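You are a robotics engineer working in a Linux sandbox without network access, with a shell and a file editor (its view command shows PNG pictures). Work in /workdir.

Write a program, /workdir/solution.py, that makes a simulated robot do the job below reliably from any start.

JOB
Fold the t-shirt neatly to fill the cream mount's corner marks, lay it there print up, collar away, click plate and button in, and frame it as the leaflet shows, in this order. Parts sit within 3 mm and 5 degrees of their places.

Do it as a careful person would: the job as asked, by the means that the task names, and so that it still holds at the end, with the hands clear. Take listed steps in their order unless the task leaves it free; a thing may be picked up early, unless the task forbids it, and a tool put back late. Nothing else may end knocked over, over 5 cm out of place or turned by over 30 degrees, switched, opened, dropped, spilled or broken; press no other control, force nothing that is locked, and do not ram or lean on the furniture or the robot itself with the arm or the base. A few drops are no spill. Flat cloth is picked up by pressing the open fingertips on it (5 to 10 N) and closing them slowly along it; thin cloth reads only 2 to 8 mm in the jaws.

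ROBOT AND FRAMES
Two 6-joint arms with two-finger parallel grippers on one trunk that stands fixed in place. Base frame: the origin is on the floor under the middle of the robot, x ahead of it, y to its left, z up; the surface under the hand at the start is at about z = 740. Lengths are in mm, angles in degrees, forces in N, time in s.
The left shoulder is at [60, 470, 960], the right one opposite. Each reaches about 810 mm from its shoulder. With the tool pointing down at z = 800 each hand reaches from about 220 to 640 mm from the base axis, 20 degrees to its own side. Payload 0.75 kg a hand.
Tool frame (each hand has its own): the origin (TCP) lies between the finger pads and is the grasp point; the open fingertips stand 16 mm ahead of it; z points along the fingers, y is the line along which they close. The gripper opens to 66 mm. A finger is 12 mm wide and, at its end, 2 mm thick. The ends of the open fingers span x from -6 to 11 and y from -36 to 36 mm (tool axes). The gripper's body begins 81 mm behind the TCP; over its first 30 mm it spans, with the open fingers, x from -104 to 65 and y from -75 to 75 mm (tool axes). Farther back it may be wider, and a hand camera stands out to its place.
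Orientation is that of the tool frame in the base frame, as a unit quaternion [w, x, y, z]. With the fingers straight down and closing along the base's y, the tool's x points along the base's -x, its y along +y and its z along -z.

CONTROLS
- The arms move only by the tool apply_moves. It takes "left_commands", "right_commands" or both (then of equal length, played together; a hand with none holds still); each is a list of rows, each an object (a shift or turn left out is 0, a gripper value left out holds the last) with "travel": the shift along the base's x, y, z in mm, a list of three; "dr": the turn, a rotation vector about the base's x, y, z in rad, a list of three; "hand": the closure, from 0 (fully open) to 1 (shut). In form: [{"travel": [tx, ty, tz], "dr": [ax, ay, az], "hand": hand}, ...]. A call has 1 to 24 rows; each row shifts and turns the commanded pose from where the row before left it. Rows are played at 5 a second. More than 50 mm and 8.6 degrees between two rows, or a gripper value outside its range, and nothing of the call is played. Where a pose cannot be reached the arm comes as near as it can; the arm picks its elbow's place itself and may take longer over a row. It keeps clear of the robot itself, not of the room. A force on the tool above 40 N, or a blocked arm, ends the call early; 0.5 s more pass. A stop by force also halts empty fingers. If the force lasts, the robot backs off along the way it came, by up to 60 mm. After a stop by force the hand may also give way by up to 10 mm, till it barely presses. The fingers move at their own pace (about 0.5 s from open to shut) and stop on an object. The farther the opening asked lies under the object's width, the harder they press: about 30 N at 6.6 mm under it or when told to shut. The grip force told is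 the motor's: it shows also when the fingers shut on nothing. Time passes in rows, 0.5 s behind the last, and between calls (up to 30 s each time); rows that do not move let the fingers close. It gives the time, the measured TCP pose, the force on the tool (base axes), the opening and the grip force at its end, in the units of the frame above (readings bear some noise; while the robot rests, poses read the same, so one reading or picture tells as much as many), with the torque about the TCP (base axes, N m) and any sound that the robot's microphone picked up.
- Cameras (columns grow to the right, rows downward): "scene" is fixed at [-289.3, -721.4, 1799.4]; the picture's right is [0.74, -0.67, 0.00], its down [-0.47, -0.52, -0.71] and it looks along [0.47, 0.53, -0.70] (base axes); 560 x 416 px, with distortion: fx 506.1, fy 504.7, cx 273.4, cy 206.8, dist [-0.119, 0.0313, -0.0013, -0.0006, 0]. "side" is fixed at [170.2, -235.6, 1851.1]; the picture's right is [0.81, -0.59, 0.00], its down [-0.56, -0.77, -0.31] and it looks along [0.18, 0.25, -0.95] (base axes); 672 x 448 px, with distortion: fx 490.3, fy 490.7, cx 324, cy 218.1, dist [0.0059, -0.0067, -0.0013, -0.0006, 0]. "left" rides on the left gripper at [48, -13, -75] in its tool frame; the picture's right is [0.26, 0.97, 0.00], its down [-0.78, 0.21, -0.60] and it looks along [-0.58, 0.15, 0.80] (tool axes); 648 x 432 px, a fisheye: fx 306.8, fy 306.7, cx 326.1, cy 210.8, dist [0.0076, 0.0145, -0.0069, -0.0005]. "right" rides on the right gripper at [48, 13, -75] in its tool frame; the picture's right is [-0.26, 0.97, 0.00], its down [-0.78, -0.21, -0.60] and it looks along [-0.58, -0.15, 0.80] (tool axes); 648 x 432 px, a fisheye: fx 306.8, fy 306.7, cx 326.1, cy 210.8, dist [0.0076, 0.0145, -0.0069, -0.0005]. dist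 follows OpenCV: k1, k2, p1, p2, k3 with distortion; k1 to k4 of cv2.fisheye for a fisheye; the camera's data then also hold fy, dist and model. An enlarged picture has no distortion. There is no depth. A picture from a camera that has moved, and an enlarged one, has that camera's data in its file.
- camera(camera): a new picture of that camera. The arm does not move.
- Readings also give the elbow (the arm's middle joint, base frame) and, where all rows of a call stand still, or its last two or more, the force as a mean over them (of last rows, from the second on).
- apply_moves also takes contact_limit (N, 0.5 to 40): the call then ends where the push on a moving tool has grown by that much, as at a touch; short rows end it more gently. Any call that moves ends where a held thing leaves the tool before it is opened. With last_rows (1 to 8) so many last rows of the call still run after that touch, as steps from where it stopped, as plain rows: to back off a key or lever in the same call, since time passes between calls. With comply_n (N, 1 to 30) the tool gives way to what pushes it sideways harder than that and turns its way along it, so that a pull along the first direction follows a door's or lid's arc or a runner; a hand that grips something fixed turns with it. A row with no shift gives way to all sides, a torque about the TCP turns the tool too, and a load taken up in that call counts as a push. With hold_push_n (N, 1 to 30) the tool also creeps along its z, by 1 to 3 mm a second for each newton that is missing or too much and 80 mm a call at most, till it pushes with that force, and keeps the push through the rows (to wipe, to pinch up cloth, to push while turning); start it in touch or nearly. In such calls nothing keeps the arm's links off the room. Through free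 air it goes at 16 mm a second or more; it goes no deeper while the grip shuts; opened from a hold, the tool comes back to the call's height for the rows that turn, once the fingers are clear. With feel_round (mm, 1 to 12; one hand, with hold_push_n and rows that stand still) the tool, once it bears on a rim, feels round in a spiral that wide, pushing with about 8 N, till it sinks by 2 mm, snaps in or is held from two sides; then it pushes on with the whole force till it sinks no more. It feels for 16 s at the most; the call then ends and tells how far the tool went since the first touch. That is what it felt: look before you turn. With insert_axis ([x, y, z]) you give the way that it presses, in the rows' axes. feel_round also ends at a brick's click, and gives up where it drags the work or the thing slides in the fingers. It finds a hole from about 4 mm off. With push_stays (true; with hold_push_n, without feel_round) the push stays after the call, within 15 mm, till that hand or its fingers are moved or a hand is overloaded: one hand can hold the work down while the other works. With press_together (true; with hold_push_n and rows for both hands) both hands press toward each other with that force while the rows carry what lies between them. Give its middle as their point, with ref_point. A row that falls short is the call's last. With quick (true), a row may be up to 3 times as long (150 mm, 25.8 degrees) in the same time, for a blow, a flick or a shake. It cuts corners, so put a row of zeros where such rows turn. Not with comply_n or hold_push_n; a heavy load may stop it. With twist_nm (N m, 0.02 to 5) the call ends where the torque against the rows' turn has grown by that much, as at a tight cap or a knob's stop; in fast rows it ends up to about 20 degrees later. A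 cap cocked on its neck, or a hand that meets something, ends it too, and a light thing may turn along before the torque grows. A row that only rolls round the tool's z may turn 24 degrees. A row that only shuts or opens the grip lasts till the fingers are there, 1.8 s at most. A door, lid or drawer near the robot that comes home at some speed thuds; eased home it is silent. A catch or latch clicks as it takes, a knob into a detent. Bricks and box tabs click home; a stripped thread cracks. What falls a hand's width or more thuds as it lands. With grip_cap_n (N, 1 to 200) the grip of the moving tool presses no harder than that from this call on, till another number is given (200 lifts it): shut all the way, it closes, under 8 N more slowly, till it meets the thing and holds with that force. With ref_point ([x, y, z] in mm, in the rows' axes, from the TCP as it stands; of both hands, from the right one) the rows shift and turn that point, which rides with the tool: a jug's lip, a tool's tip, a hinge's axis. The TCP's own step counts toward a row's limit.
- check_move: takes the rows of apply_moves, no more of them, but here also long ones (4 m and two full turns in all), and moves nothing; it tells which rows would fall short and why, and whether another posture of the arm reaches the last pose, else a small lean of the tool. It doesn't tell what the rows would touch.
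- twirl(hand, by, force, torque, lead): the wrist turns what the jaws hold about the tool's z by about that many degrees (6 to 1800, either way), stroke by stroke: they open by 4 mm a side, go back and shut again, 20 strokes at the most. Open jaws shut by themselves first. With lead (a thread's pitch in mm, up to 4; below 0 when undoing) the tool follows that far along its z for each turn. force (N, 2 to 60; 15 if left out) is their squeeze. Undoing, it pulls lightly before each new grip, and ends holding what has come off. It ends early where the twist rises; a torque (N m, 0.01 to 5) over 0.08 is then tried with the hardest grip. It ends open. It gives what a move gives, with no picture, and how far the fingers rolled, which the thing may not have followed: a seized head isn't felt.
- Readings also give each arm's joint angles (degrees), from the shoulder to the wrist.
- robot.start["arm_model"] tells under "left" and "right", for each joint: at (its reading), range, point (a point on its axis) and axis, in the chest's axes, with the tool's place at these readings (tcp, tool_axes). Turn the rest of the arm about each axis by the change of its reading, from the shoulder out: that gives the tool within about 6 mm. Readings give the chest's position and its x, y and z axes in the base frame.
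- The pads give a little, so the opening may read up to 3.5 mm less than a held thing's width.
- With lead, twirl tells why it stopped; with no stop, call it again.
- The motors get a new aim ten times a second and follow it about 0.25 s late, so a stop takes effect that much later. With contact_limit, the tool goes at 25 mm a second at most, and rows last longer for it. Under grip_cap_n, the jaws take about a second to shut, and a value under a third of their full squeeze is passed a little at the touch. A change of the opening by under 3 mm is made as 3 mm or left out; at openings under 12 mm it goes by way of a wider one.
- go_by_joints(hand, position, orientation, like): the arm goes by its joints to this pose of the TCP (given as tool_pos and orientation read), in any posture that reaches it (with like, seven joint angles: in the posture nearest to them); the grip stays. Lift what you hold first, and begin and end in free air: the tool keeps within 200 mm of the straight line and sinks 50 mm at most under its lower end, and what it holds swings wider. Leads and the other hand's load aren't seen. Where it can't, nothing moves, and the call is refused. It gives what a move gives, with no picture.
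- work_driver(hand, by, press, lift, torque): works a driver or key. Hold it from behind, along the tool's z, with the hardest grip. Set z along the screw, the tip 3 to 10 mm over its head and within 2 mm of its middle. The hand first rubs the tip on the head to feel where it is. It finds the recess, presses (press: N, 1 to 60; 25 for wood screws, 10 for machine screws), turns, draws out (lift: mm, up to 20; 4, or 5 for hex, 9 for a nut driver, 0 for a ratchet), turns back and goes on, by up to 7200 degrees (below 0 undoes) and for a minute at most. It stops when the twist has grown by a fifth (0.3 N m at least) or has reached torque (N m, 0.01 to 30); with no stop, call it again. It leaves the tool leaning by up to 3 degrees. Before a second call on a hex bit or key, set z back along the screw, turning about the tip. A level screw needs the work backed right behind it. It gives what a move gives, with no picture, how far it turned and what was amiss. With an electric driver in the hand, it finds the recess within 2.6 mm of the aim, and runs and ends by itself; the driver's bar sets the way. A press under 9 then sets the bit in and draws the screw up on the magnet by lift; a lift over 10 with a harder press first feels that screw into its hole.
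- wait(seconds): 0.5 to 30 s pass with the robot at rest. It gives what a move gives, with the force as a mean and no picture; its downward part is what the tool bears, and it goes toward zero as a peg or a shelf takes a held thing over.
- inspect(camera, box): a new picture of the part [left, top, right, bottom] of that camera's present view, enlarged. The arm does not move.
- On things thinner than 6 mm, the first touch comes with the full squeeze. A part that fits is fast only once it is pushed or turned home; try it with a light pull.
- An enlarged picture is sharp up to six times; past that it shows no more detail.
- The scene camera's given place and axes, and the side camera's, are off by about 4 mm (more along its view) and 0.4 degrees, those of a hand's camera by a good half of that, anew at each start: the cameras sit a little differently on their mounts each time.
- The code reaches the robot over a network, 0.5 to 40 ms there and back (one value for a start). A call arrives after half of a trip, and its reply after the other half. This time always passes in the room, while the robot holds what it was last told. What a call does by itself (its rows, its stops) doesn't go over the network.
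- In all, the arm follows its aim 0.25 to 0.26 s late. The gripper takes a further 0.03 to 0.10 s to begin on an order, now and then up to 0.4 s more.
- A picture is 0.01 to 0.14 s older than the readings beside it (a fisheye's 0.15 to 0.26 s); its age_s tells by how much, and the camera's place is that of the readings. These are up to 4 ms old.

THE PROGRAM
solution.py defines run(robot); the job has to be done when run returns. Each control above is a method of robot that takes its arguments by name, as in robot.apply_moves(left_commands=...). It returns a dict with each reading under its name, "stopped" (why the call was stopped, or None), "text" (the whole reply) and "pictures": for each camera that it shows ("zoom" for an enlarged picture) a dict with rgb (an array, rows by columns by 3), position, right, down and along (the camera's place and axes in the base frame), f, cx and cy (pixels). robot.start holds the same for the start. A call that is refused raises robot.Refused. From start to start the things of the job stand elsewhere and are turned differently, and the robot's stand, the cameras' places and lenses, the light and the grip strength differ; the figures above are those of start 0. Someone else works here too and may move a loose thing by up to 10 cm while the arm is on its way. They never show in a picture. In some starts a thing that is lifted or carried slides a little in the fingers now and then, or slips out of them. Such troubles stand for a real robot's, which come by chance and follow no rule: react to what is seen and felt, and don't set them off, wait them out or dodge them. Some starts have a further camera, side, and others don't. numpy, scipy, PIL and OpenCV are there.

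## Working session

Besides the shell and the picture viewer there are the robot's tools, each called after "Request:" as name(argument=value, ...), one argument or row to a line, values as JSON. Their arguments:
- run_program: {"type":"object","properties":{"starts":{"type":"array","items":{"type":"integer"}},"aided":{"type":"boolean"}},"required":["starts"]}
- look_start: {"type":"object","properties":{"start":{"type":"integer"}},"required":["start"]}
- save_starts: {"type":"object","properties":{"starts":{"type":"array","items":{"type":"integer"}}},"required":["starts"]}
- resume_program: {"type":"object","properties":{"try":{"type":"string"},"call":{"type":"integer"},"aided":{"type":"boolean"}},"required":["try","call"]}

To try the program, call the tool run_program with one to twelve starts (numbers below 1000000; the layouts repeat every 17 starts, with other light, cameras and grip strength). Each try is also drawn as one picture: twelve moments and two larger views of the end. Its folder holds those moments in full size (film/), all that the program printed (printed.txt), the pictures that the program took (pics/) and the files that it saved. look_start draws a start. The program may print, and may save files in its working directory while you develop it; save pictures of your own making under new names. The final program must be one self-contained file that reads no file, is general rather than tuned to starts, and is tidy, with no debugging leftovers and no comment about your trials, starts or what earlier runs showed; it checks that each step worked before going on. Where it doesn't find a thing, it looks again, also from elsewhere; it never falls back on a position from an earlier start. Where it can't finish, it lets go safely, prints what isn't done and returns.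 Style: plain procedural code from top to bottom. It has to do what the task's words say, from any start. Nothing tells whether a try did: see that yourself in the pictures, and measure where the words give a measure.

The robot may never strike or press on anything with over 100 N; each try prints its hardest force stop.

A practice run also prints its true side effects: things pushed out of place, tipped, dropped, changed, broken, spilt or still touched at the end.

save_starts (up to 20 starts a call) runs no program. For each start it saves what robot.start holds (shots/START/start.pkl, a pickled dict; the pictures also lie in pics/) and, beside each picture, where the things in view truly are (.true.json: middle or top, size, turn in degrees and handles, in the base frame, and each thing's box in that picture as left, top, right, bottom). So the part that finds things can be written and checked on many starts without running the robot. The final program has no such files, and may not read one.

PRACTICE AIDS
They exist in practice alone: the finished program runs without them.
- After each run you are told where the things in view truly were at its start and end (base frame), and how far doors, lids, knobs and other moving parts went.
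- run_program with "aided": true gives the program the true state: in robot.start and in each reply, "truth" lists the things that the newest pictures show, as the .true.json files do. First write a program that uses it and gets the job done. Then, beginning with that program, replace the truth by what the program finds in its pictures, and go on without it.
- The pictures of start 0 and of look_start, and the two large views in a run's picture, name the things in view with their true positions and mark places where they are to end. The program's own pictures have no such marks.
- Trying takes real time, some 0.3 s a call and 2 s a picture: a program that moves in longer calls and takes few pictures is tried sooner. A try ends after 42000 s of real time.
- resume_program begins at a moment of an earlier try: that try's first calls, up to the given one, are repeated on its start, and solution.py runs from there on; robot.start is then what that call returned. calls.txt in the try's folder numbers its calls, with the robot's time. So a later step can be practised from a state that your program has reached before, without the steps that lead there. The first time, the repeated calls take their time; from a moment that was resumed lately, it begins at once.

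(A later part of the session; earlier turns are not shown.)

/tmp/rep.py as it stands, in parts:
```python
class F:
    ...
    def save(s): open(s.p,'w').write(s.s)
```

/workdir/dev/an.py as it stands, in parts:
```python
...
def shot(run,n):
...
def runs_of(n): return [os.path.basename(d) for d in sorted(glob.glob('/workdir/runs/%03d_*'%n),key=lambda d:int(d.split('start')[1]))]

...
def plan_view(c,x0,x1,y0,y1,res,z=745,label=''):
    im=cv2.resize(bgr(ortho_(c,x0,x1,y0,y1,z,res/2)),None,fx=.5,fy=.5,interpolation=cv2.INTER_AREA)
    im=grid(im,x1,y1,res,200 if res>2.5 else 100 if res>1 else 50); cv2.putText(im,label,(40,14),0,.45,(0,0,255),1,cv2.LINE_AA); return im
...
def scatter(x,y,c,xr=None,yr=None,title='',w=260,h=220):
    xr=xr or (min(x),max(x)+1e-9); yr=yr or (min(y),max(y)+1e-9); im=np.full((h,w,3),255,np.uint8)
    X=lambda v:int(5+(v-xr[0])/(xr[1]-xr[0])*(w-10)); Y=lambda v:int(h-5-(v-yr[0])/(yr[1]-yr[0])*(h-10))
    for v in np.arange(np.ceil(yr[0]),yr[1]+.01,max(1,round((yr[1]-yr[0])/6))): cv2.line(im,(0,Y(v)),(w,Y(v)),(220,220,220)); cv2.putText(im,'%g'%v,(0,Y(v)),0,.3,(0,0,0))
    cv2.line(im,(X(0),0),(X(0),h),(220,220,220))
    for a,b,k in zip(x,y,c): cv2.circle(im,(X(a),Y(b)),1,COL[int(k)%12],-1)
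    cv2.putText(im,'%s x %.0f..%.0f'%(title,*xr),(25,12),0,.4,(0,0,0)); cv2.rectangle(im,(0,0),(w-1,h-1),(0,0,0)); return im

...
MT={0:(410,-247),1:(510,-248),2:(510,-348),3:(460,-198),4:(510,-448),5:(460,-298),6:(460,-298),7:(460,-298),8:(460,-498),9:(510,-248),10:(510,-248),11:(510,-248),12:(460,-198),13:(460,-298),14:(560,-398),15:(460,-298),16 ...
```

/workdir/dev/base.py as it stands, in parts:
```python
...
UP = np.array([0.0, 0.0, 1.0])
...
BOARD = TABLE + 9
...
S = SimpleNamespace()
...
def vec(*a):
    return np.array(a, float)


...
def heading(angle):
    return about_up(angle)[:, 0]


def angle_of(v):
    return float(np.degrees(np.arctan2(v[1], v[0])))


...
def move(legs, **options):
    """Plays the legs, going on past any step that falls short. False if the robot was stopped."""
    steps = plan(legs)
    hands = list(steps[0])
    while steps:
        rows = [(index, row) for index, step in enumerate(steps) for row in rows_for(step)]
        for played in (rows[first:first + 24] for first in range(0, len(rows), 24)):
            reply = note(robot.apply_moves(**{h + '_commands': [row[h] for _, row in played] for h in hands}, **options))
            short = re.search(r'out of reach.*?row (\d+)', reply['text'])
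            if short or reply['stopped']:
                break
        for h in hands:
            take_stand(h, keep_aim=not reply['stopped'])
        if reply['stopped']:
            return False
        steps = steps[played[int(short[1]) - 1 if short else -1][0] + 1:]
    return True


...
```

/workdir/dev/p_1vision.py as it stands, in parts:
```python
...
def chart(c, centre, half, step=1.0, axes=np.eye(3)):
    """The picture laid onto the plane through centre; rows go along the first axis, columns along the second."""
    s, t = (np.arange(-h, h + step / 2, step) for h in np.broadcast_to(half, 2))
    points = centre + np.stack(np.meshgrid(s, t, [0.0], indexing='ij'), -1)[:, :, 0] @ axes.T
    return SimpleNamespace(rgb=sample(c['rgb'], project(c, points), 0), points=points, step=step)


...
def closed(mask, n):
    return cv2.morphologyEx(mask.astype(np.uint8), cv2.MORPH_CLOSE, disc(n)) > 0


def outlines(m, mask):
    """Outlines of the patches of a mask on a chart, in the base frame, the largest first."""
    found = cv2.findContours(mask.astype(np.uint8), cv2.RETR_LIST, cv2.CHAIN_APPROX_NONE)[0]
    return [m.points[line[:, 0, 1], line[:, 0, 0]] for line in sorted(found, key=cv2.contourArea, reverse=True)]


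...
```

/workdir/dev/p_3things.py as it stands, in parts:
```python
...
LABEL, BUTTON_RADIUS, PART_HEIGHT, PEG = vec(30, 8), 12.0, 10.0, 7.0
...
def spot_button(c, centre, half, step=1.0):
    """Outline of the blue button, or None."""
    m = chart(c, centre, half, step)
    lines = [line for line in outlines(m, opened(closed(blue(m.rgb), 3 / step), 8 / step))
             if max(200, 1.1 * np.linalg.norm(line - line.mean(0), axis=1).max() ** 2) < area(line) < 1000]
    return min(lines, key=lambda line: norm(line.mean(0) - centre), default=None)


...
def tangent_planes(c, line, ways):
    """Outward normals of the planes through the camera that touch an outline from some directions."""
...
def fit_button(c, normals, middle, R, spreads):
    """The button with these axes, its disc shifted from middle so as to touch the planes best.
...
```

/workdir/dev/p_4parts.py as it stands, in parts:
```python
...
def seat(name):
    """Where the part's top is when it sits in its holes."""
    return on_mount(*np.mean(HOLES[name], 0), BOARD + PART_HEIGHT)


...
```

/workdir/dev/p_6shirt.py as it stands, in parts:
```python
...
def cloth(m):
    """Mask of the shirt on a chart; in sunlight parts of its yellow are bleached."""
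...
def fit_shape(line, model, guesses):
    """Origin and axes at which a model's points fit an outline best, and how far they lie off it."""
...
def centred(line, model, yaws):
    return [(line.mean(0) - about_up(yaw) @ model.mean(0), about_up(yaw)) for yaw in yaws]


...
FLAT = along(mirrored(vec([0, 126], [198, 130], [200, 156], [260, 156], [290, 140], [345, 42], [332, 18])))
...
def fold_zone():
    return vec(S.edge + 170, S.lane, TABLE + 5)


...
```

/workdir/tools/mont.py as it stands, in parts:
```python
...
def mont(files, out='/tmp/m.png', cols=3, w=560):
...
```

View /tmp/m.png

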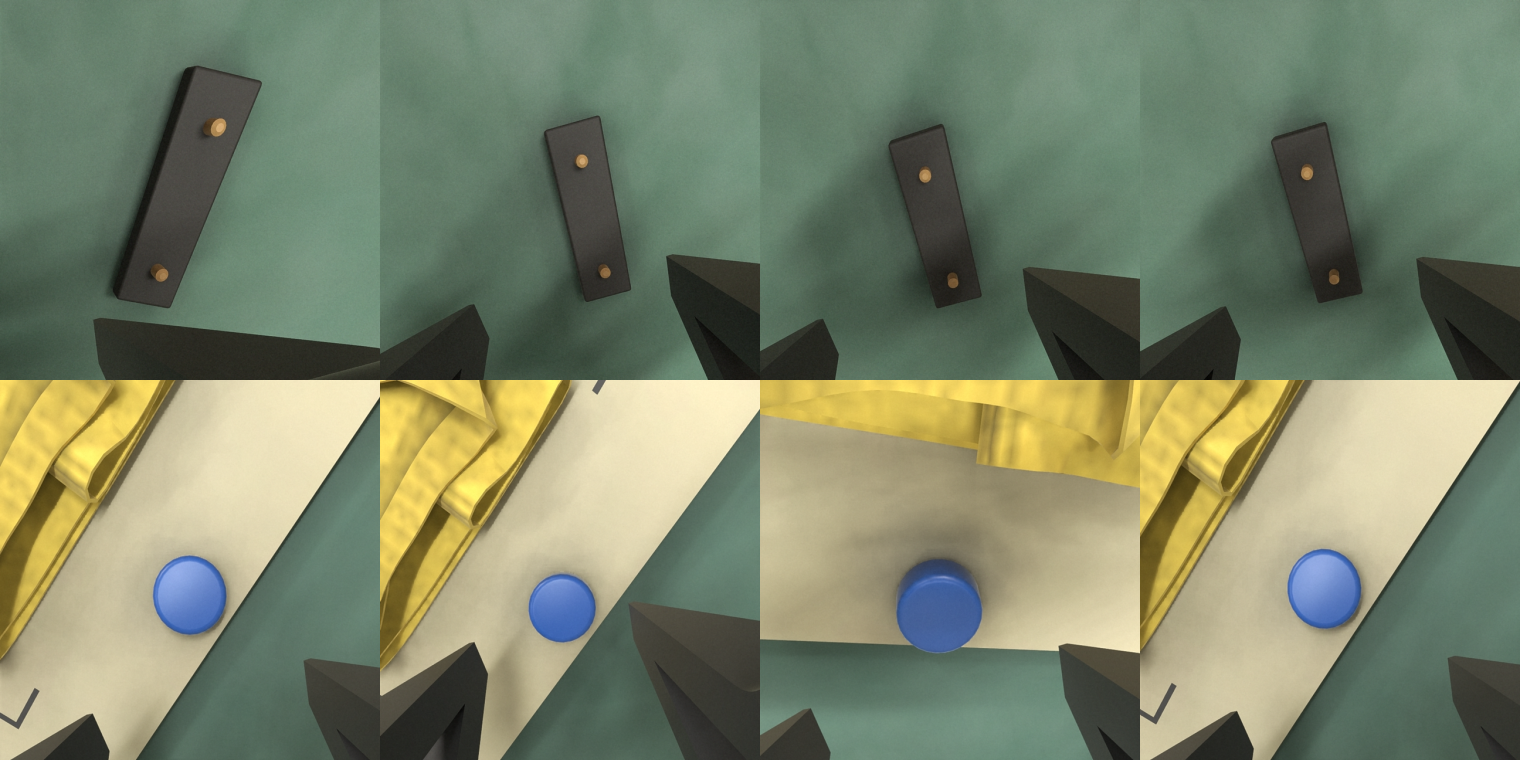

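```bash
cd /workdir; tools/g 58 '^hole|^placed button' | cut -c1-120 | grep -v "^Done"; cat > /tmp/t.py <<'E'
exec(open('/workdir/dev/an.py').read())
def say(*a): pass
for run,ns in (('058_start363',(248,254,258,312,318,322,357)),):
  for n in ns:
    c=shot(run,n); near=seat('button'); line=spot_button(c,near,42,0.25)
    far = [heading(angle) for angle in angle_of(near - c['position']) + np.arange(-90, 91, 6)]
    for dz in (0,7):
        part = fit_button(c, tangent_planes(c, line, far), near + (dz- PART_HEIGHT / 2) * UP, np.eye(3), vec(20, 20, 2))
        print(n,dz,part.top-near,round(part.cost,1),c['position']-near,end=' | ')
    part = fit_button(c, tangent_planes(c, line, far), near + (- PART_HEIGHT / 2) * UP, np.eye(3), vec(20, 20, 20)); print(part.top-near,round(part.cost,1))
print(S.arm_error['right'][:6]*57.3,S.arm_error['right'][6:],S.lens_error['right'][:3])
E
python3 /tmp/t.py
```

```text
== 058_start357
hole [-0.6 -0.4] [ 1.5 -3.1]
hole [-0.5 0.8] [10.7 5.1]
placed button (([ 0.8, 1. , -1.2]), 0.0, 0.0, np.float64(0.6), TRUE tilt 0 err [ 0.8 2. -2.7])
placed button (([ 0.4, 0.8, -2. ]), 0.0, 0.0, np.float64(1.3), TRUE tilt 0 err [ 0.4 1.8 -2.5])
== 058_start358
hole [0.7 0.2] [ 0.5 -1.4]
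hole [ 0.4 -1. ] [11.1 4.3]
placed button (([ 1.8, -0.2, -0.9]), 0.0, 0.0, np.float64(0.4), TRUE tilt 0 err [ 1.8 -1.2 -2.4])
placed button (([ 1.1, -0.8, -1.7]), 0.0, 0.0, np.float64(0.9), TRUE tilt 0 err [ 1.1 -1.8 -2.2])
== 058_start361
hole [ 0. -0.4] [ 0.1 -0.7]
hole [1. 0.4] [13.4 0.6]
placed button (([ 2.4, 0.6, -1.7]), 0.0, 0.0, np.float64(0.9), TRUE tilt 0 err [ 2.4 -0.4 -3.2])
placed button (([ 1.8, 0.6, -2.3]), 0.0, 0.0, np.float64(1.5), TRUE tilt 0 err [ 1.8 -0.4 -2.8])
== 058_start362
hole [1.3 0.5] [ 1.2 -0.9]
hole [ 0.8 -0.6] [11.3 3.7]
placed button (([ 2.1, -0.5, -1.2]), 0.0, 0.0, np.float64(0.6), TRUE tilt 0 err [ 2.1 -0.5 -2.7])
placed button (([ 1.8, -0.5, -2.2]), 0.0, 0.0, np.float64(1.5), TRUE tilt 0 err [ 1.8 -1.5 -2.7])
== 058_start363
hole [-0.8 -0.9] [ 0.2 -0.5]
hole [0. 4.1] [14.1 4.7]
placed button (([ 1.5, 4.2, -11.4]), 180.0, 180.0, np.float64(4.7), TRUE tilt 0 err [1.5 3.2 4.1])
hole [3.1 4.8] [-11.9 5.9]
placed button (([ 3.4, 3.2, -11.7]), 180.0, 180.0, np.float64(4.2), TRUE tilt 0 err [3.4 2.2 3.8])
hole [3.1 4.4] [-11.9 5.9]
placed button (([ 3.5, 3.4, -11.6]), 180.0, 180.0, np.float64(4.4), TRUE tilt 0 err [3.5 2.4 3.9])
hole [3.1 4.5] [-12. 6.]
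placed button (([ 3.5, 3.6, -11.5]), 180.0, 180.0, np.float64(4.4), TRUE tilt 0 err [3.5 2.6 4. ])
hole [0.2 3.9] [14. 4.7]
placed button (([ 1.7, 4.2, -11.4]), 180.0, 180.0, np.float64(4.9), TRUE tilt 0 err [1.7 3.2 4.1])
hole [2.8 4.6] [-12. 6.]
placed button (([ 3.7, 3.2, -11.7]), 180.0, 180.0, np.float64(4.5), TRUE tilt 0 err [3.7 3.2 3.8])
hole [3.1 4.5] [-12. 6.]
placed button (([ 3.4, 3.1, -11.8]), 180.0, 180.0, np.float64(4.5), TRUE tilt 0 err [3.4 3.1 3.7])
hole [2.9 4.7] [-12. 6.]
placed button (([ 3.4, 3.5, -11.6]), 180.0, 180.0, np.float64(4.2), TRUE tilt 0 err [3.4 2.5 3.9])
hole [2.8 4.6] [-12.1 6. ]
placed button (([ 3.5, 3.8, -11.5]), 180.0, 180.0, np.float64(4.0), TRUE tilt 0 err [3.5 2.8 4. ])
Not done: click the button in, set the frame (the button did not click in).
== 058_start364
hole [ 0.5 -0.6] [ 0.8 -0.1]
hole [ 0.2 -0.5] [12.8 4.2]
placed button (([ 1.4, -0.1, -1. ]), 0.0, 0.0, np.float64(0.6), TRUE tilt 0 err [ 1.4 -0.1 -2.5])
placed button (([ 1. , -0. , -1.5]), 0.0, 0.0, np.float64(0.8), TRUE tilt 0 err [ 1. -0. -2.])
== 058_start365
hole [ 0.8 -0.4] [-0.4 1.1]
hole [0.7 0.7] [13.4 -0.7]
placed button (([ 2.2, 0.2, -1.8]), 0.0, 0.0, np.float64(1.0), TRUE tilt 0 err [ 2.2 0.2 -3.3])
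placed button (([ 1.7, 0.3, -2.5]), 0.0, 0.0, np.float64(1.8), TRUE tilt 0 err [ 1.7 0.3 -3. ])
== 058_start366
Not done: fold the shirt, lay it on the mount, click the plate in, click the button in, set the frame (plate or button w
== 058_start368
hole [ 0.7 -0.3] [-0.2 0.8]
hole [0.8 1.1] [10.9 4.3]
placed button (([ 2.1, 1.7, -0.9]), 0.0, 0.0, np.float64(0.4), TRUE tilt 0 err [ 2.1 0.7 -2.4])
placed button (([ 1. , 1.4, -1.6]), 0.0, 0.0, np.float64(0.8), TRUE tilt 0 err [ 1. 0.4 -2.1])
== 058_start369
hole [ 2.3 -1.8] [-0.3 1.3]
hole [1.3 0.9] [11.8 6.2]
placed button (([ 2.3, 1.6, -1.2]), 0.0, 0.0, np.float64(0.5), TRUE tilt 0 err [ 2.3 0.6 -2.7])
placed button (([ 2.4, 1.5, -2. ]), 0.0, 0.0, np.float64(1.2), TRUE tilt 0 err [ 2.4 1.5 -2.5])
== 058_start371
hole [-0.1 0.3] [-0.4 0.7]
hole [1.1 0.1] [13.3 1.5]
placed button (([ 2.4, 0. , -1.5]), 0.0, 0.0, np.float64(0.6), TRUE tilt 0 err [ 2.4 -1. -3. ])
placed button (([ 2.2, 0.2, -2.3]), 0.0, 0.0, np.float64(1.6), TRUE tilt 0 err [ 2.2 0.2 -2.8])
== 058_start373
hole [ 0.6 -0.8] [1.4 1. ]
hole [-1.8 2.3] [11.1 4.4]
placed button (([-0.5, 2.3, -2.1]), 0.0, 0.0, np.float64(1.2), TRUE tilt 0 err [-0.5 1.3 -3.6])
placed button (([-0.6, 2.4, -2.6]), 0.0, 0.0, np.float64(2.1), TRUE tilt 0 err [-0.6 1.4 -3.1])
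248 0 [ 1.5  4.2 -1.5] 0.8 [-63.5  -7.2 111. ] | 248 7 [-1.7  3.7  3. ] 6.3 [-63.5  -7.2 111. ] | [ 2.   4.3 -2.2] 0.4
254 0 [ 1.5  3.9 -1.5] 0.9 [-74.5 -10.7 138.4] | 254 7 [-2.1  3.2  4. ] 5.5 [-74.5 -10.7 138.4] | [ 2.3  4.1 -2.7] 0.3
258 0 [ 3.9  4.5 -0.6] 0.4 [  7.9  11.9 157.2] | 258 7 [4.3 5.1 4.7] 3.4 [  7.9  11.9 157.2] | [ 3.8  4.4 -1.3] 0.3
312 0 [ 3.3  3.6 -0.7] 0.2 [ -4.   26.2 145.2] | 312 7 [3.  4.9 4.5] 3.6 [ -4.   26.2 145.2] | [ 3.4  3.4 -1.4] 0.1
318 0 [ 1.5  3.8 -1.5] 0.8 [-76.3  -9.7 139.4] | 318 7 [-2.1  3.2  4. ] 5.4 [-76.3  -9.7 139.4] | [ 2.3  4.  -2.6] 0.3
322 0 [ 3.8  4.2 -0.3] 0.2 [ 10.4  11.3 161.7] | 322 7 [4.3 4.8 4.8] 2.9 [ 10.4  11.3 161.7] | [ 3.8  4.1 -0.7] 0.2
357 0 [ 3.3  3.8 -0.6] 0.2 [ -6.7  26.8 138.9] | 357 7 [2.8 5.2 4.4] 3.6 [ -6.7  26.8 138.9] | [ 3.3  3.7 -1. ] 0.1
[ 0.5  0.1 -0.   0.1 -2.2 -1.6] [-3.8  0.4 -0.3] [1.  0.2 0. ]
```

```bash
cd /workdir; cat > /tmp/t.py <<'E'
exec(open('/workdir/dev/an.py').read())
run='058_start365'; ims=[]
print([os.path.basename(f) for f in sorted(glob.glob(f'runs/{run}/v_0[0-4]*'))])
for n in (26,28,35):
    c=shot(run,n); im=plan_view(c,230,700,120,560,1,788,str(n)); ims.append(im)
    t=[t for t in c['_truth'] or [] if 'frame' in t['name']]; print(n,t and (t[0]['centre'],t[0].get('turn')))
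mont(ims,cols=3,w=440)
E
python3 /tmp/t.py; grep -n "^frame" runs/058_start365/log.txt | head -3
```

```text
['v_026_findframe.png', 'v_028_findframe.png', 'v_035_findframe.png', 'v_037_findframe.png', 'v_040_takeframe.png', 'v_046_findframe.png']
26 ([428.0, 134.0, 764.0], None)
28 ([428.0, 134.0, 764.0], None)
35 ([469.0, 164.0, 764.0], None)
41:frame left [470.1 166.5 788. ] 8.0 0.0
396:frame left [434.  235.6 788. ] 0.3 0.0
409:frame right [450.6  -2.7 788. ] 0.2 0.0
```

View /tmp/m.png

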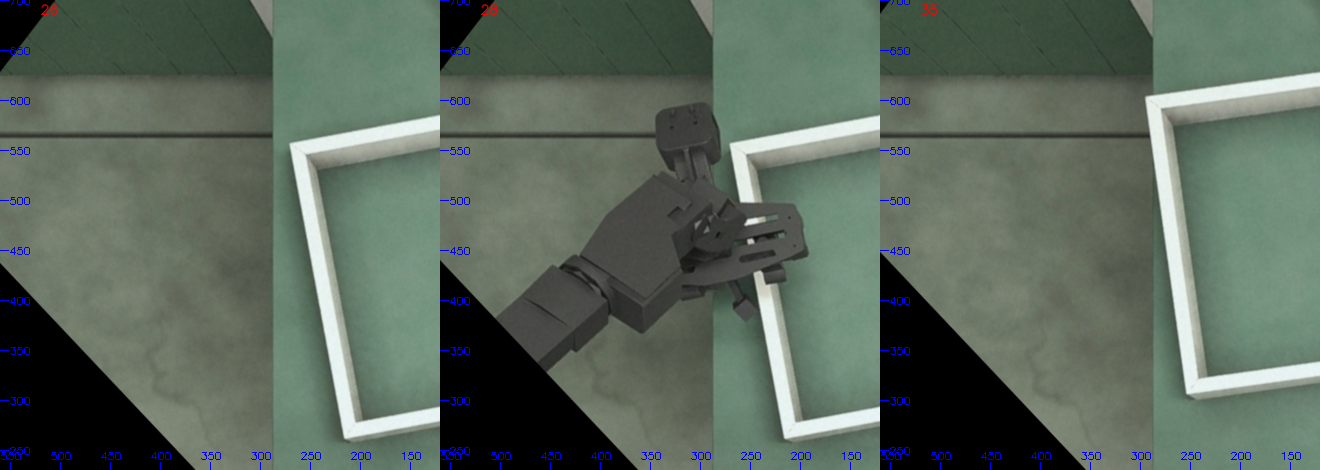

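```bash
cd /workdir; sed -i "s/def named(run,pat):\n    return/XX/" dev/an.py; cat >> dev/an.py <<'E'
def named(run,pat):
    return sorted(int(os.path.basename(f).split('_')[1].split('.')[0]) for p in (pat,pat+'2') for f in glob.glob(f'/workdir/runs/{run}/v_*_{p}.png'))
E
cat > tools/pk <<'E'
#!/usr/bin/env python3
# tools/pk RUN [starts]: last look at the packet on the mount, with the marks drawn
exec(open('/workdir/dev/an.py').read())
ims=[]; only=sys.argv[2].split(',') if len(sys.argv)>2 else None
for r in sys.argv[1].split(','):
  for run in runs_of(int(r)):
    s=run.split('start')[1]
    if only and s not in only: continue
    fp=named(run,'findpacket')
    if len(fp)<2: continue
    c=shot(run,fp[-1]); o=S.mount
    im=plan_view(c,o[0]-125,o[0]+125,o[1]-110,o[1]+110,0.6,765,s+' '+c['_name']); ims.append(im)
mont(ims,cols=4,w=ims[0].shape[1])
E
chmod +x tools/pk; tools/pk 58; tools/g 58 '^laid' | grep -B1 -E "^(Done|Not)" | cut -c1-150
```

```text
laid ([[-88.0, -69.0], [77.0, -71.0], [74.0, 64.0], [-78.0, 63.0]], ([ 67.1, -22.5, 15. ]), 788.0)
Done.
--
laid ([[-83.0, 65.0], [-88.0, -68.0], [67.0, -72.0], [76.0, 64.0]], ([68.6, 4. , 17. ]), 783.0)
Done.
--
laid ([[-92.0, -60.0], [82.0, -70.0], [67.0, 73.0], [-87.0, 66.0]], ([ 74.6, -26.6, 8. ]), 784.0)
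Done.
--
laid ([[-87.0, 75.0], [-88.0, -60.0], [65.0, -60.0], [64.0, 76.0]], ([68.9, -6. , 11. ]), 783.0)
Done.
--
laid ([[-77.0, 68.0], [-84.0, -83.0], [71.0, -67.0], [82.0, 53.0]], ([ 66.1, -10.9, 17. ]), 789.0)
Not done: click the button in, set the frame (the button did not click in).
--
laid ([[-84.0, -67.0], [62.0, -79.0], [70.0, 71.0], [-78.0, 75.0]], ([ 73.1, -11.9, 5. ]), 781.0)
Done.
--
laid ([[-83.0, -76.0], [73.0, -83.0], [83.0, 54.0], [-80.0, 61.0]], ([ 66.9, -27. , 13. ]), 784.0)
Done.
== 058_start366
Not done: fold the shirt, lay it on the mount, click the plate in, click the button in, set the frame (plate or button was not found).
--
laid ([[-84.0, -63.0], [74.0, -75.0], [81.0, 46.0], [-56.0, 63.0]], ([ 70.1, -19.4, 18. ]), 793.0)
Done.
--
laid ([[-79.0, 65.0], [-88.0, -71.0], [66.0, -82.0], [76.0, 58.0]], ([68.6, 5.8, 14. ]), 785.0)
Done.
--
laid ([[-82.0, 72.0], [-88.0, -59.0], [65.0, -69.0], [83.0, 61.0]], ([69.3, 18.5, 21. ]), 781.0)
Done.
--
laid ([[-85.0, -75.0], [70.0, -82.0], [75.0, 60.0], [-79.0, 68.0]], ([ 71.6, -14.1, 15. ]), 784.0)
Done.
```

View /tmp/m.png

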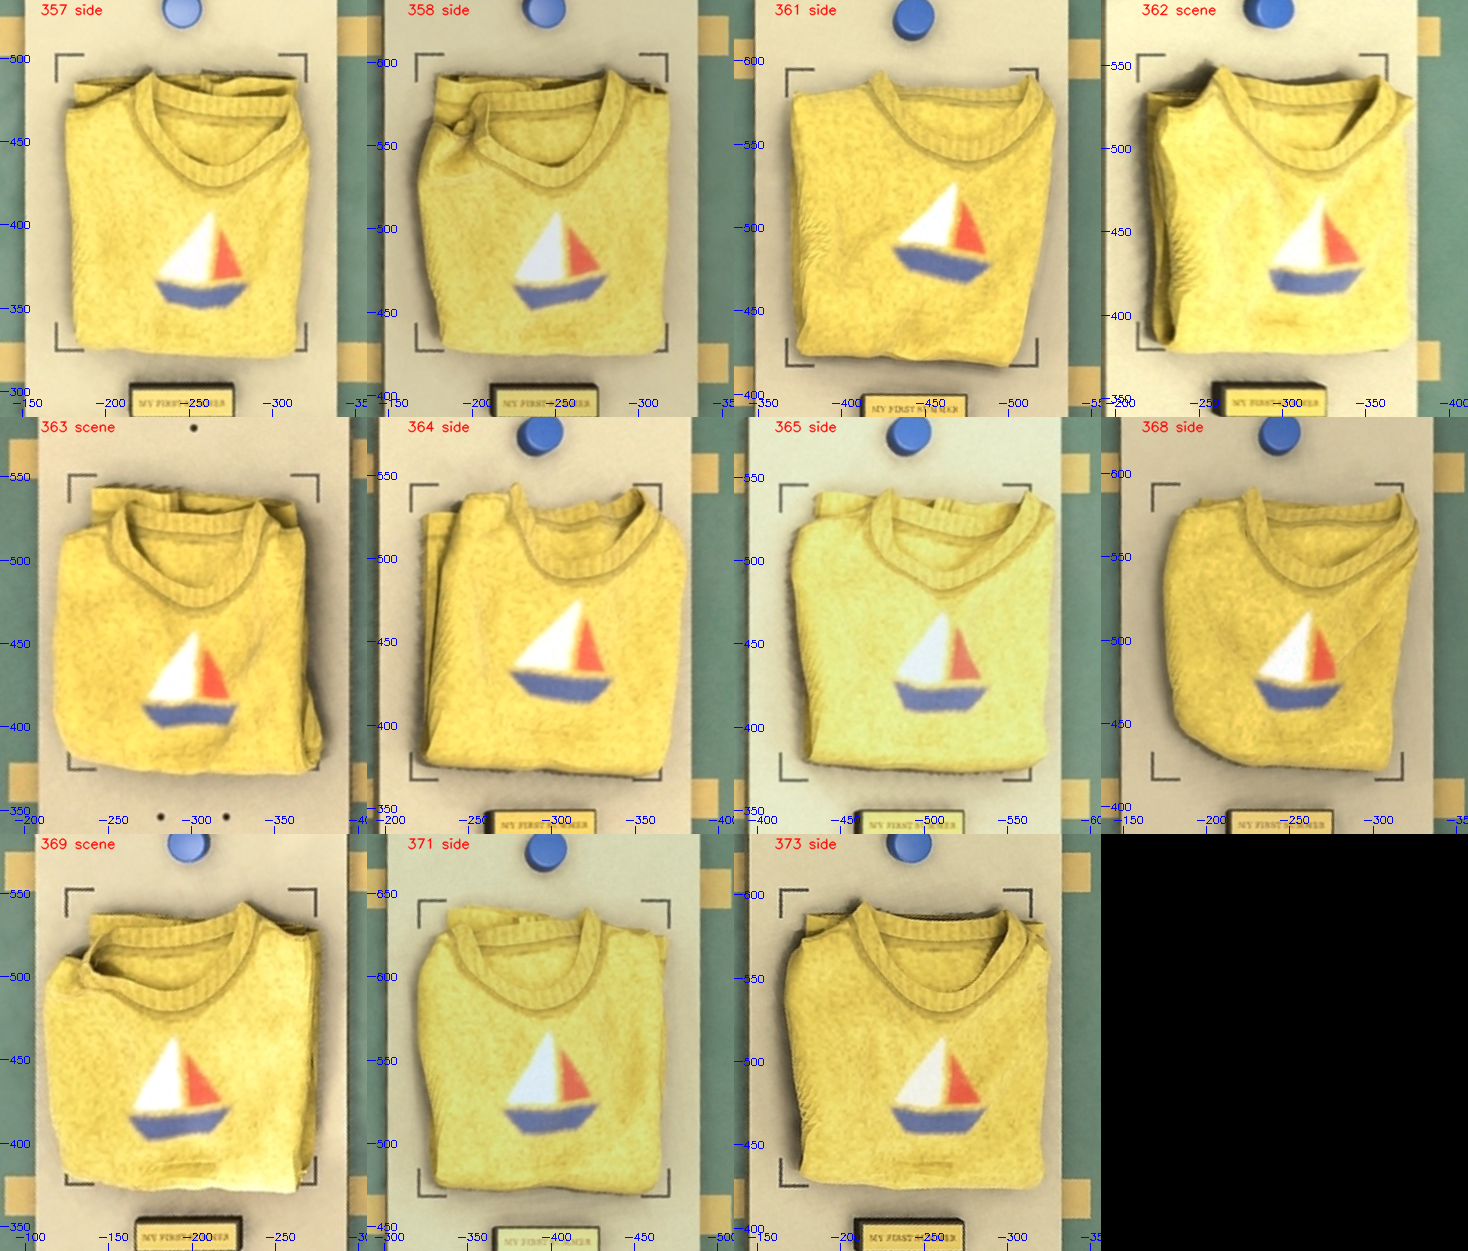

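```bash
cd /workdir; ls runs | sed 's/_start.*//' | uniq -c | tail -14 | tr '\n' ' '; cat > /tmp/t.py <<'E'
exec(open('/workdir/dev/an.py').read())
def say(*a): pass
ims=[]
for run in runs_of(58):
    s=run.split('start')[1]
    ns=named(run,'findlaid')[:1]+named(run,'follow')[:2]+named(run,'findpacket')[:1]
    if len(ns)<4: continue
    row=[]; out=[]
    for k,n in enumerate(ns):
        c=shot(run,n); t=[t for t in c['_truth'] if 'shirt' in t['name']][0]
        off=S.mount-vec(*MT[int(s)%17],BOARD); neck=vec(*t['neck'])+off
        if k<3: row.append(plan_view(c,S.edge-30,S.edge+370,S.lane-(170 if k<2 else 110),S.lane+(170 if k<1 else 110),1.6,750,s))
        else: row.append(plan_view(c,S.edge-30,S.edge+370,S.lane-110,S.lane+110,1.6,760,s))
        m=chart(c,fold_zone()+8*UP*(k>0),240); line=outlines(m,closed(cloth(m),5))[0]
        x=neck[0]-45 if k<3 else neck[0]+45
        e=line[abs(line[:,0]-x)<5][:,1]
        out.append('%4.0f:%4.0f %4.0f'%(neck[1]-S.lane,e.max()-neck[1],e.min()-neck[1]))
    print(s,' | '.join(out))
    ims.append(np.hstack(row))
mont(ims,cols=2,w=ims[0].shape[1])
E
python3 /tmp/t.py
```

```text
     12 045      12 046       4 047      12 048      12 049      12 050       1 051       1 052       1 053       1 054       1 055       1 056       1 057      12 058 357   -0: 143 -155 |    3:  60 -159 |   -1:  61  -76 |    4:  58  -91
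358   19: 141 -165 |   18:  64 -166 |   18:  63 -159 |  -10:  76  -78
361   -2: 150 -155 |   -3:  54 -150 |   -3:  55 -156 |    2:  66  -89
362   17: 137 -188 |   18:  61 -176 |   10:  63  -81 |    6:  65  -91
363   10: 151 -159 |   16:  64 -167 |    9:  67  -75 |  -13:  77  -84
364   -7: 147 -157 |   -3:  72 -149 |   -2:  71  -59 |   24:  70  -83
365   14: 137 -165 |   17:  64 -161 |   11:  64  -73 |   18:  59  -93
368    2: 152 -153 |    4:  65 -153 |    4:  71 -178 |   -2:  58  -91
369   -2: 148 -127 |    7:  76 -154 |    4:  77  -75 |  -53: 100  -71
371   -7: 159 -146 |   -6:  73 -146 |   -8:  74  -57 |  -36:  91  -59
373    2: 147 -156 |    2:  66 -154 |    2:  68 -156 |   -9:  68  -88
```

View /tmp/m.png

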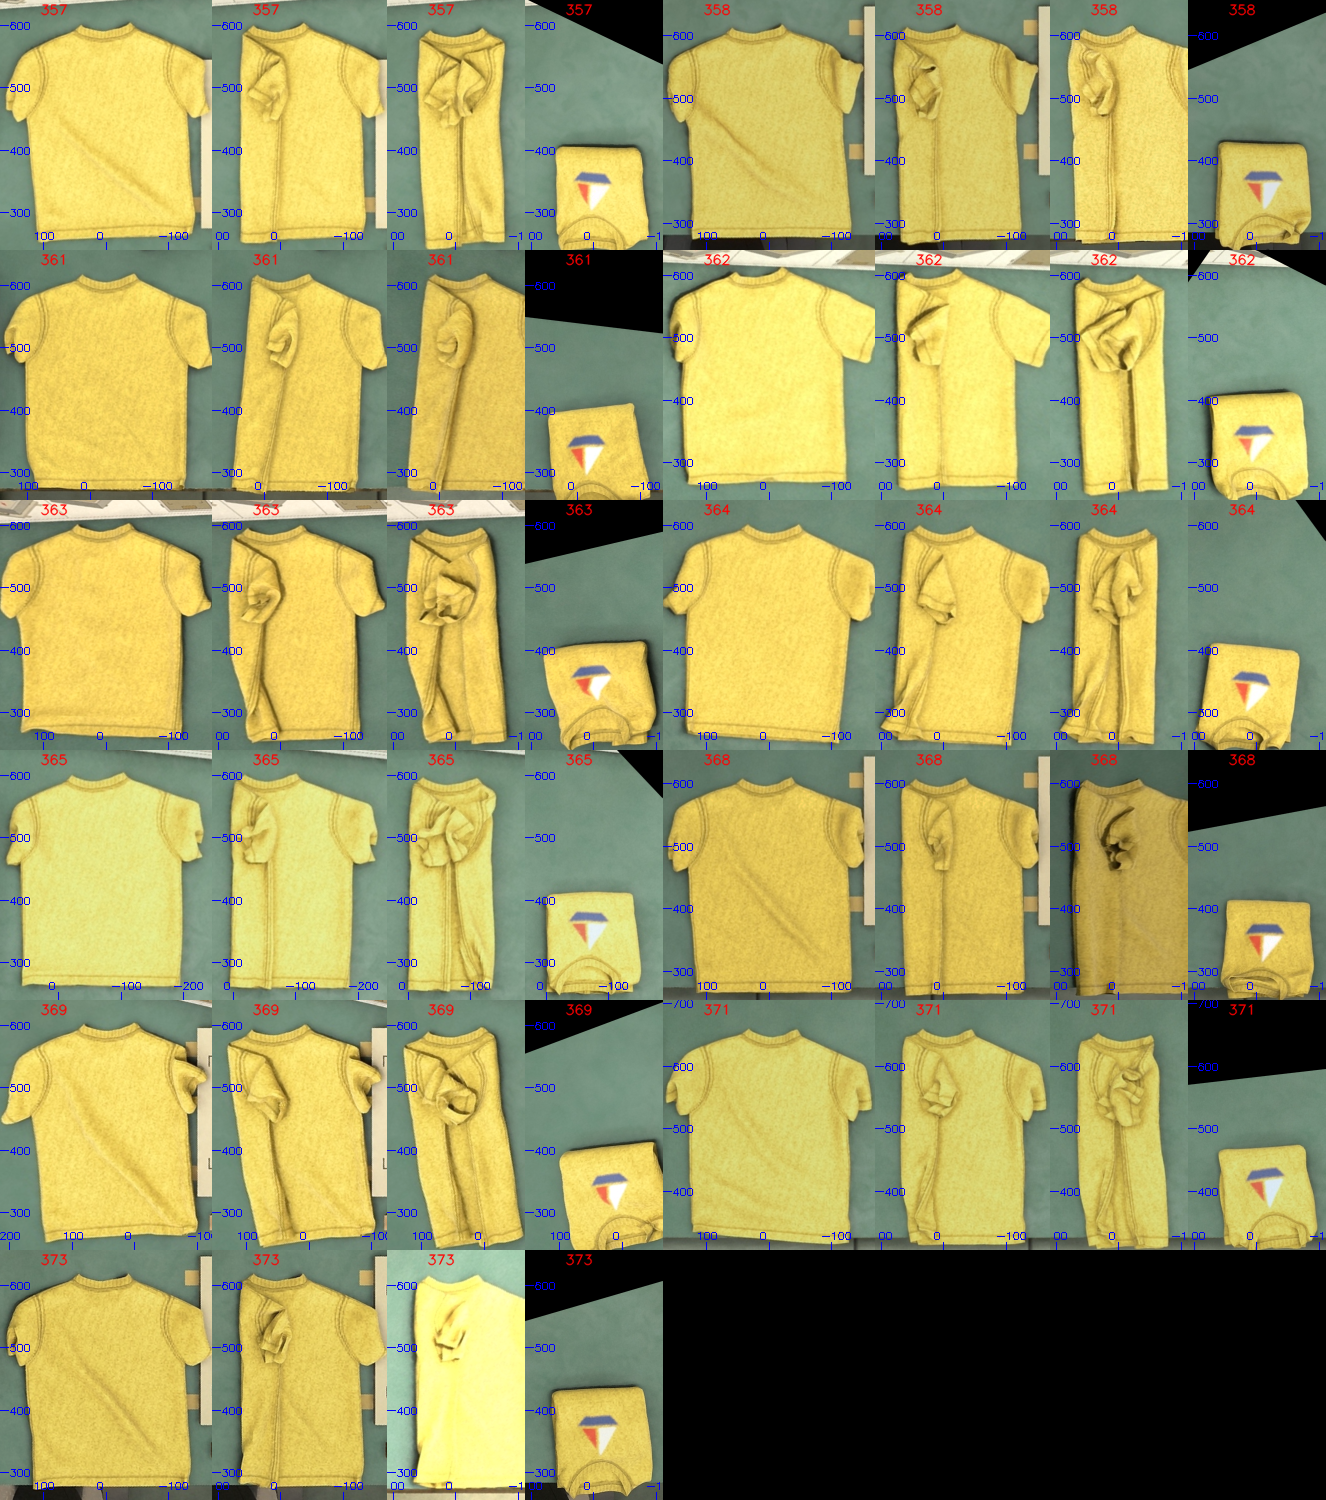

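```bash
cd /workdir; cat > /tmp/t.py <<'E'
exec(open('/workdir/dev/an.py').read())
def say(*a): pass
ims=[]
for run in runs_of(58):
    s=run.split('start')[1]
    if s not in ('357','361','365','368','369','371'): continue
    fp=named(run,'findpacket'); fo=named(run,'follow')
    name=shot(run,fo[0])['_name']
    fo=[n for n in fo if shot(run,n)['_name']==name]; fp=[n for n in fp if shot(run,n)['_name']==name]
    c=shot(run,fo[-1]); a=plan_view(c,S.edge-30,S.edge+370,S.lane-110,S.lane+110,1,755,s)
    c=shot(run,fp[0]); b=plan_view(c,S.edge-30,S.edge+170,S.lane-110,S.lane+110,1,762,s)
    c=shot(run,fp[1]); o=S.mount; d=plan_view(c,o[0]-100,o[0]+100,o[1]-110,o[1]+110,1,771,s)[::-1,::-1]
    ims.append(np.hstack([a,np.vstack([d,b])]))
mont(ims,cols=3,w=ims[0].shape[1])
E
python3 /tmp/t.py; tools/g 58 '^(half|pinch)' 365 | tail -5
```

```text
pinch [(right, ([ 496.8, -219.2, 741. ]), ([1.1, 2.8, 2. ]), 14, 3.6), (left, ([ 288.1, -180.6, 745.6]), ([ 2.9, -1.3, 1.8]), 8, 2.1)]
half -1 341 3
pinch [(left, ([565.6, -15.8, 748. ]), ([-1. , -5. , 1.3]), 8, 3.6), (right, ([ 566.2, -128.4, 745.9]), ([-0.6, 5.1, 1.2]), 9, 4.6)]
pinch [(right, ([407.1, -72. , 744. ]), ([ 0.2, -1.9, 1.8]), 12, 3.4)]
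Done.
```

View /tmp/m.png

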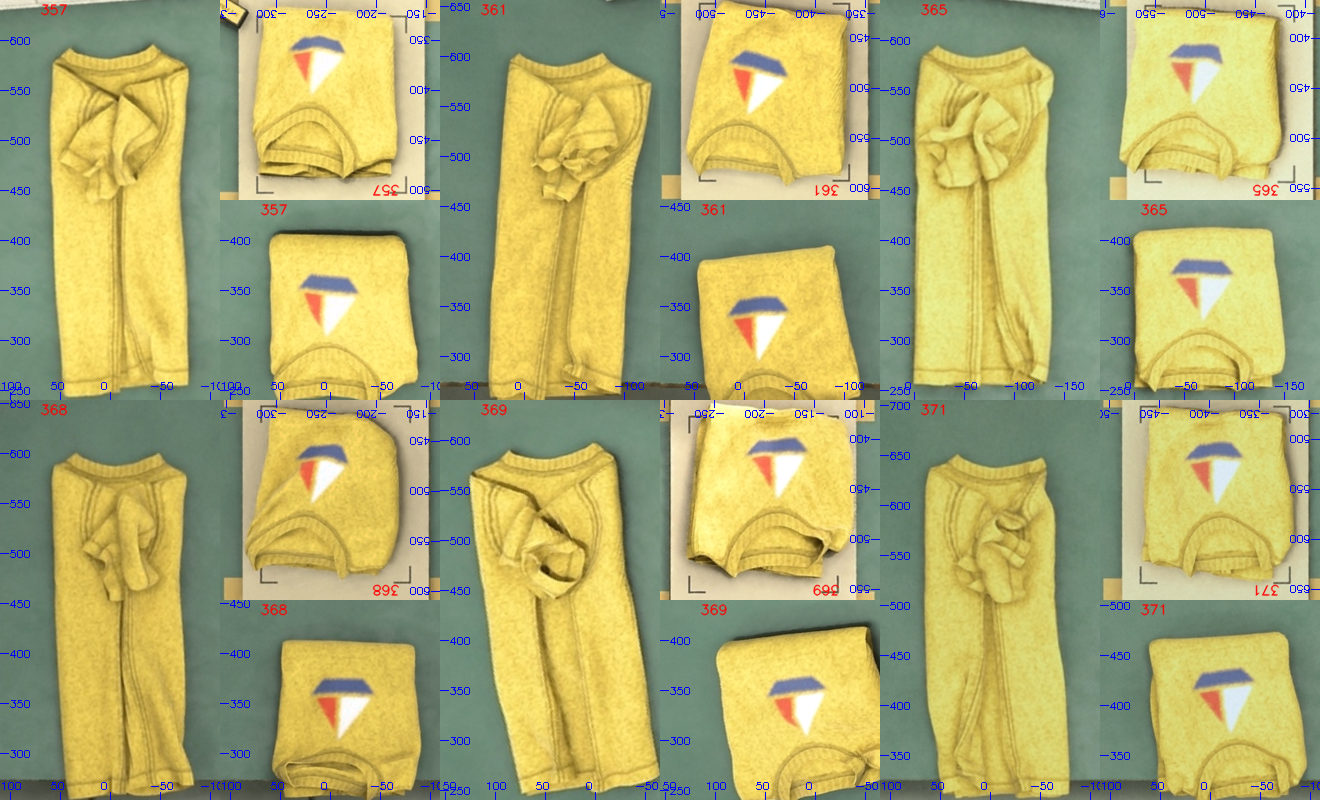

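```bash
cd /workdir; cat > /tmp/t.py <<'E'
exec(open('/workdir/dev/an.py').read())
import re
def say(*a): pass
rows=[]
for rn in (44,45,46,48,49,50,58):
  for run in runs_of(rn):
    s=run.split('start')[1]
    try:
        fl=named(run,'findlaid'); fo=named(run,'follow')
        if not fl or len(fo)<2: continue
        name=shot(run,fl[0])['_name']; fo=[n for n in fo if shot(run,n)['_name']==name]
        if len(fo)<2: continue
        L=open(f'runs/{run}/log.txt').read().split('\n')
        idx={int(l.split()[0][1:]):i for i,l in enumerate(L) if l.startswith('#')}
        ns=[fl[0],fo[0],fo[1]]; lines=[]; necks=[]
        for k,n in enumerate(ns):
            c=shot(run,n); t=[t for t in c['_truth'] if 'shirt' in t['name']][0]
            necks.append(vec(*t['neck'])+S.mount-vec(*MT[int(s)%17],BOARD))
            m=chart(c,fold_zone(),240); lines.append(outlines(m,closed(cloth(m),5))[0])
        sh=fit_shape(lines[0],FLAT,centred(lines[0],FLAT,(-20,0,20))); sh.line=lines[0]
        for k,(h,side) in enumerate((('left',1),('right',-1))):
            seg=L[idx[ns[k]]:idx[ns[k+1]]]
            pl=[i for i,l in enumerate(seg) if l.startswith('pinch') and "'%s'"%h in l]
            g=re.search(r"'%s', array\(\[([^\]]*)\]\), array\(\[([^\]]*)\]\), (\S+), ([\d.]+)"%h,seg[pl[-1]])
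            grip=vec(*map(float,g[1].split(',')))+vec(*map(float,g[2].split(',')))
            mv=[l for l in seg[pl[-1]:] if l.startswith('#') and h+'_commands' in l]
            pos=[(vec(*map(float,re.search(r'\| %s \[([^\]]*)\]'%h[0],l)[1].split(','))),float(re.search(r'\| %s .*? g([\d.]+)'%h[0],l)[1])) for l in mv]
            end=[p for p,gp in pos if gp<15][-1]
            loc=lambda p,neck:((p-neck)@sh.R)[:2]*(1,side)
            after=(lines[k+1]-necks[k+1])@sh.R*(1,side,1); bef=(lines[k]-necks[k])@sh.R*(1,side,1)
            e=lambda a,x:a[abs(a[:,0]-x)<5,1].max()
            rows.append([rn,int(s),side,*loc(grip,necks[k]),*loc(end,necks[k]),float(g[4]),((necks[0]-sh.origin)@sh.R)[1]*side,*loc(necks[k+1],necks[k]),e(bef,-45),e(bef,-70),e(after,-45),e(after,-100),e(after,-170),e(after,-300)])
    except Exception as ex: print(run,repr(ex))
np.save('/tmp/rows.npy',rows)
np.set_printoptions(precision=0,threshold=99999)
print(len(rows))
E
python3 /tmp/t.py; cat > /tmp/t2.py <<'E'
exec(open('/workdir/dev/an.py').read())
R=np.load('/tmp/rows.npy'); names='run start side gs gd es ed gap neckoff ns nd b45 b70 a45 a100 a170 a300'.split(); D=dict(zip(names,R.T))
for side in (1,-1):
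    k=D['side']==side; print(side,{n:(round(D[n][k].mean()),round(D[n][k].std(),1)) for n in names[3:]})
D['mid']=(D['gd']+D['ed'])/2
ims=[scatter(D[n],D['a45'],D['side']>0,yr=(45,95),title=n) for n in ('mid','gs','gd','gap','neckoff','nd','b45','b70','a100','a300')]
mont(ims,cols=5,w=260)
X=np.c_[np.ones(len(R)),D['mid'],D['gs'],D['gd'],D['es']-D['gs'],D['b45'],D['b70'],D['side'],D['gap']]
w=np.linalg.lstsq(X,D['a45'],rcond=None)[0]; print(np.round(w,2).tolist(),D['a45'].std(),(X@w-D['a45']).std())
E
python3 /tmp/t2.py
```

```text
62
1 {'gs': (-93, np.float64(9.1)), 'gd': (139, np.float64(12.3)), 'es': (-93, np.float64(8.3)), 'ed': (21, np.float64(34.4)), 'gap': (4, np.float64(1.3)), 'neckoff': (0, np.float64(4.3)), 'ns': (-1, np.float64(1.9)), 'nd': (3, np.float64(3.1)), 'b45': (147, np.float64(5.2)), 'b70': (156, np.float64(6.5)), 'a45': (75, np.float64(21.2)), 'a100': (78, np.float64(25.0)), 'a170': (74, np.float64(16.7)), 'a300': (76, np.float64(20.1))}
-1 {'gs': (-95, np.float64(10.6)), 'gd': (146, np.float64(13.0)), 'es': (-95, np.float64(9.9)), 'ed': (24, np.float64(40.0)), 'gap': (5, np.float64(2.0)), 'neckoff': (0, np.float64(4.3)), 'ns': (-4, np.float64(4.2)), 'nd': (3, np.float64(4.3)), 'b45': (155, np.float64(8.4)), 'b70': (162, np.float64(11.2)), 'a45': (80, np.float64(26.5)), 'a100': (79, np.float64(28.8)), 'a170': (79, np.float64(19.3)), 'a300': (84, np.float64(18.8))}
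[3.47, 1.37, -0.04, 0.02, 0.12, -0.34, 0.04, -0.1, -0.32] 24.093546277586583 6.230212003669458
```

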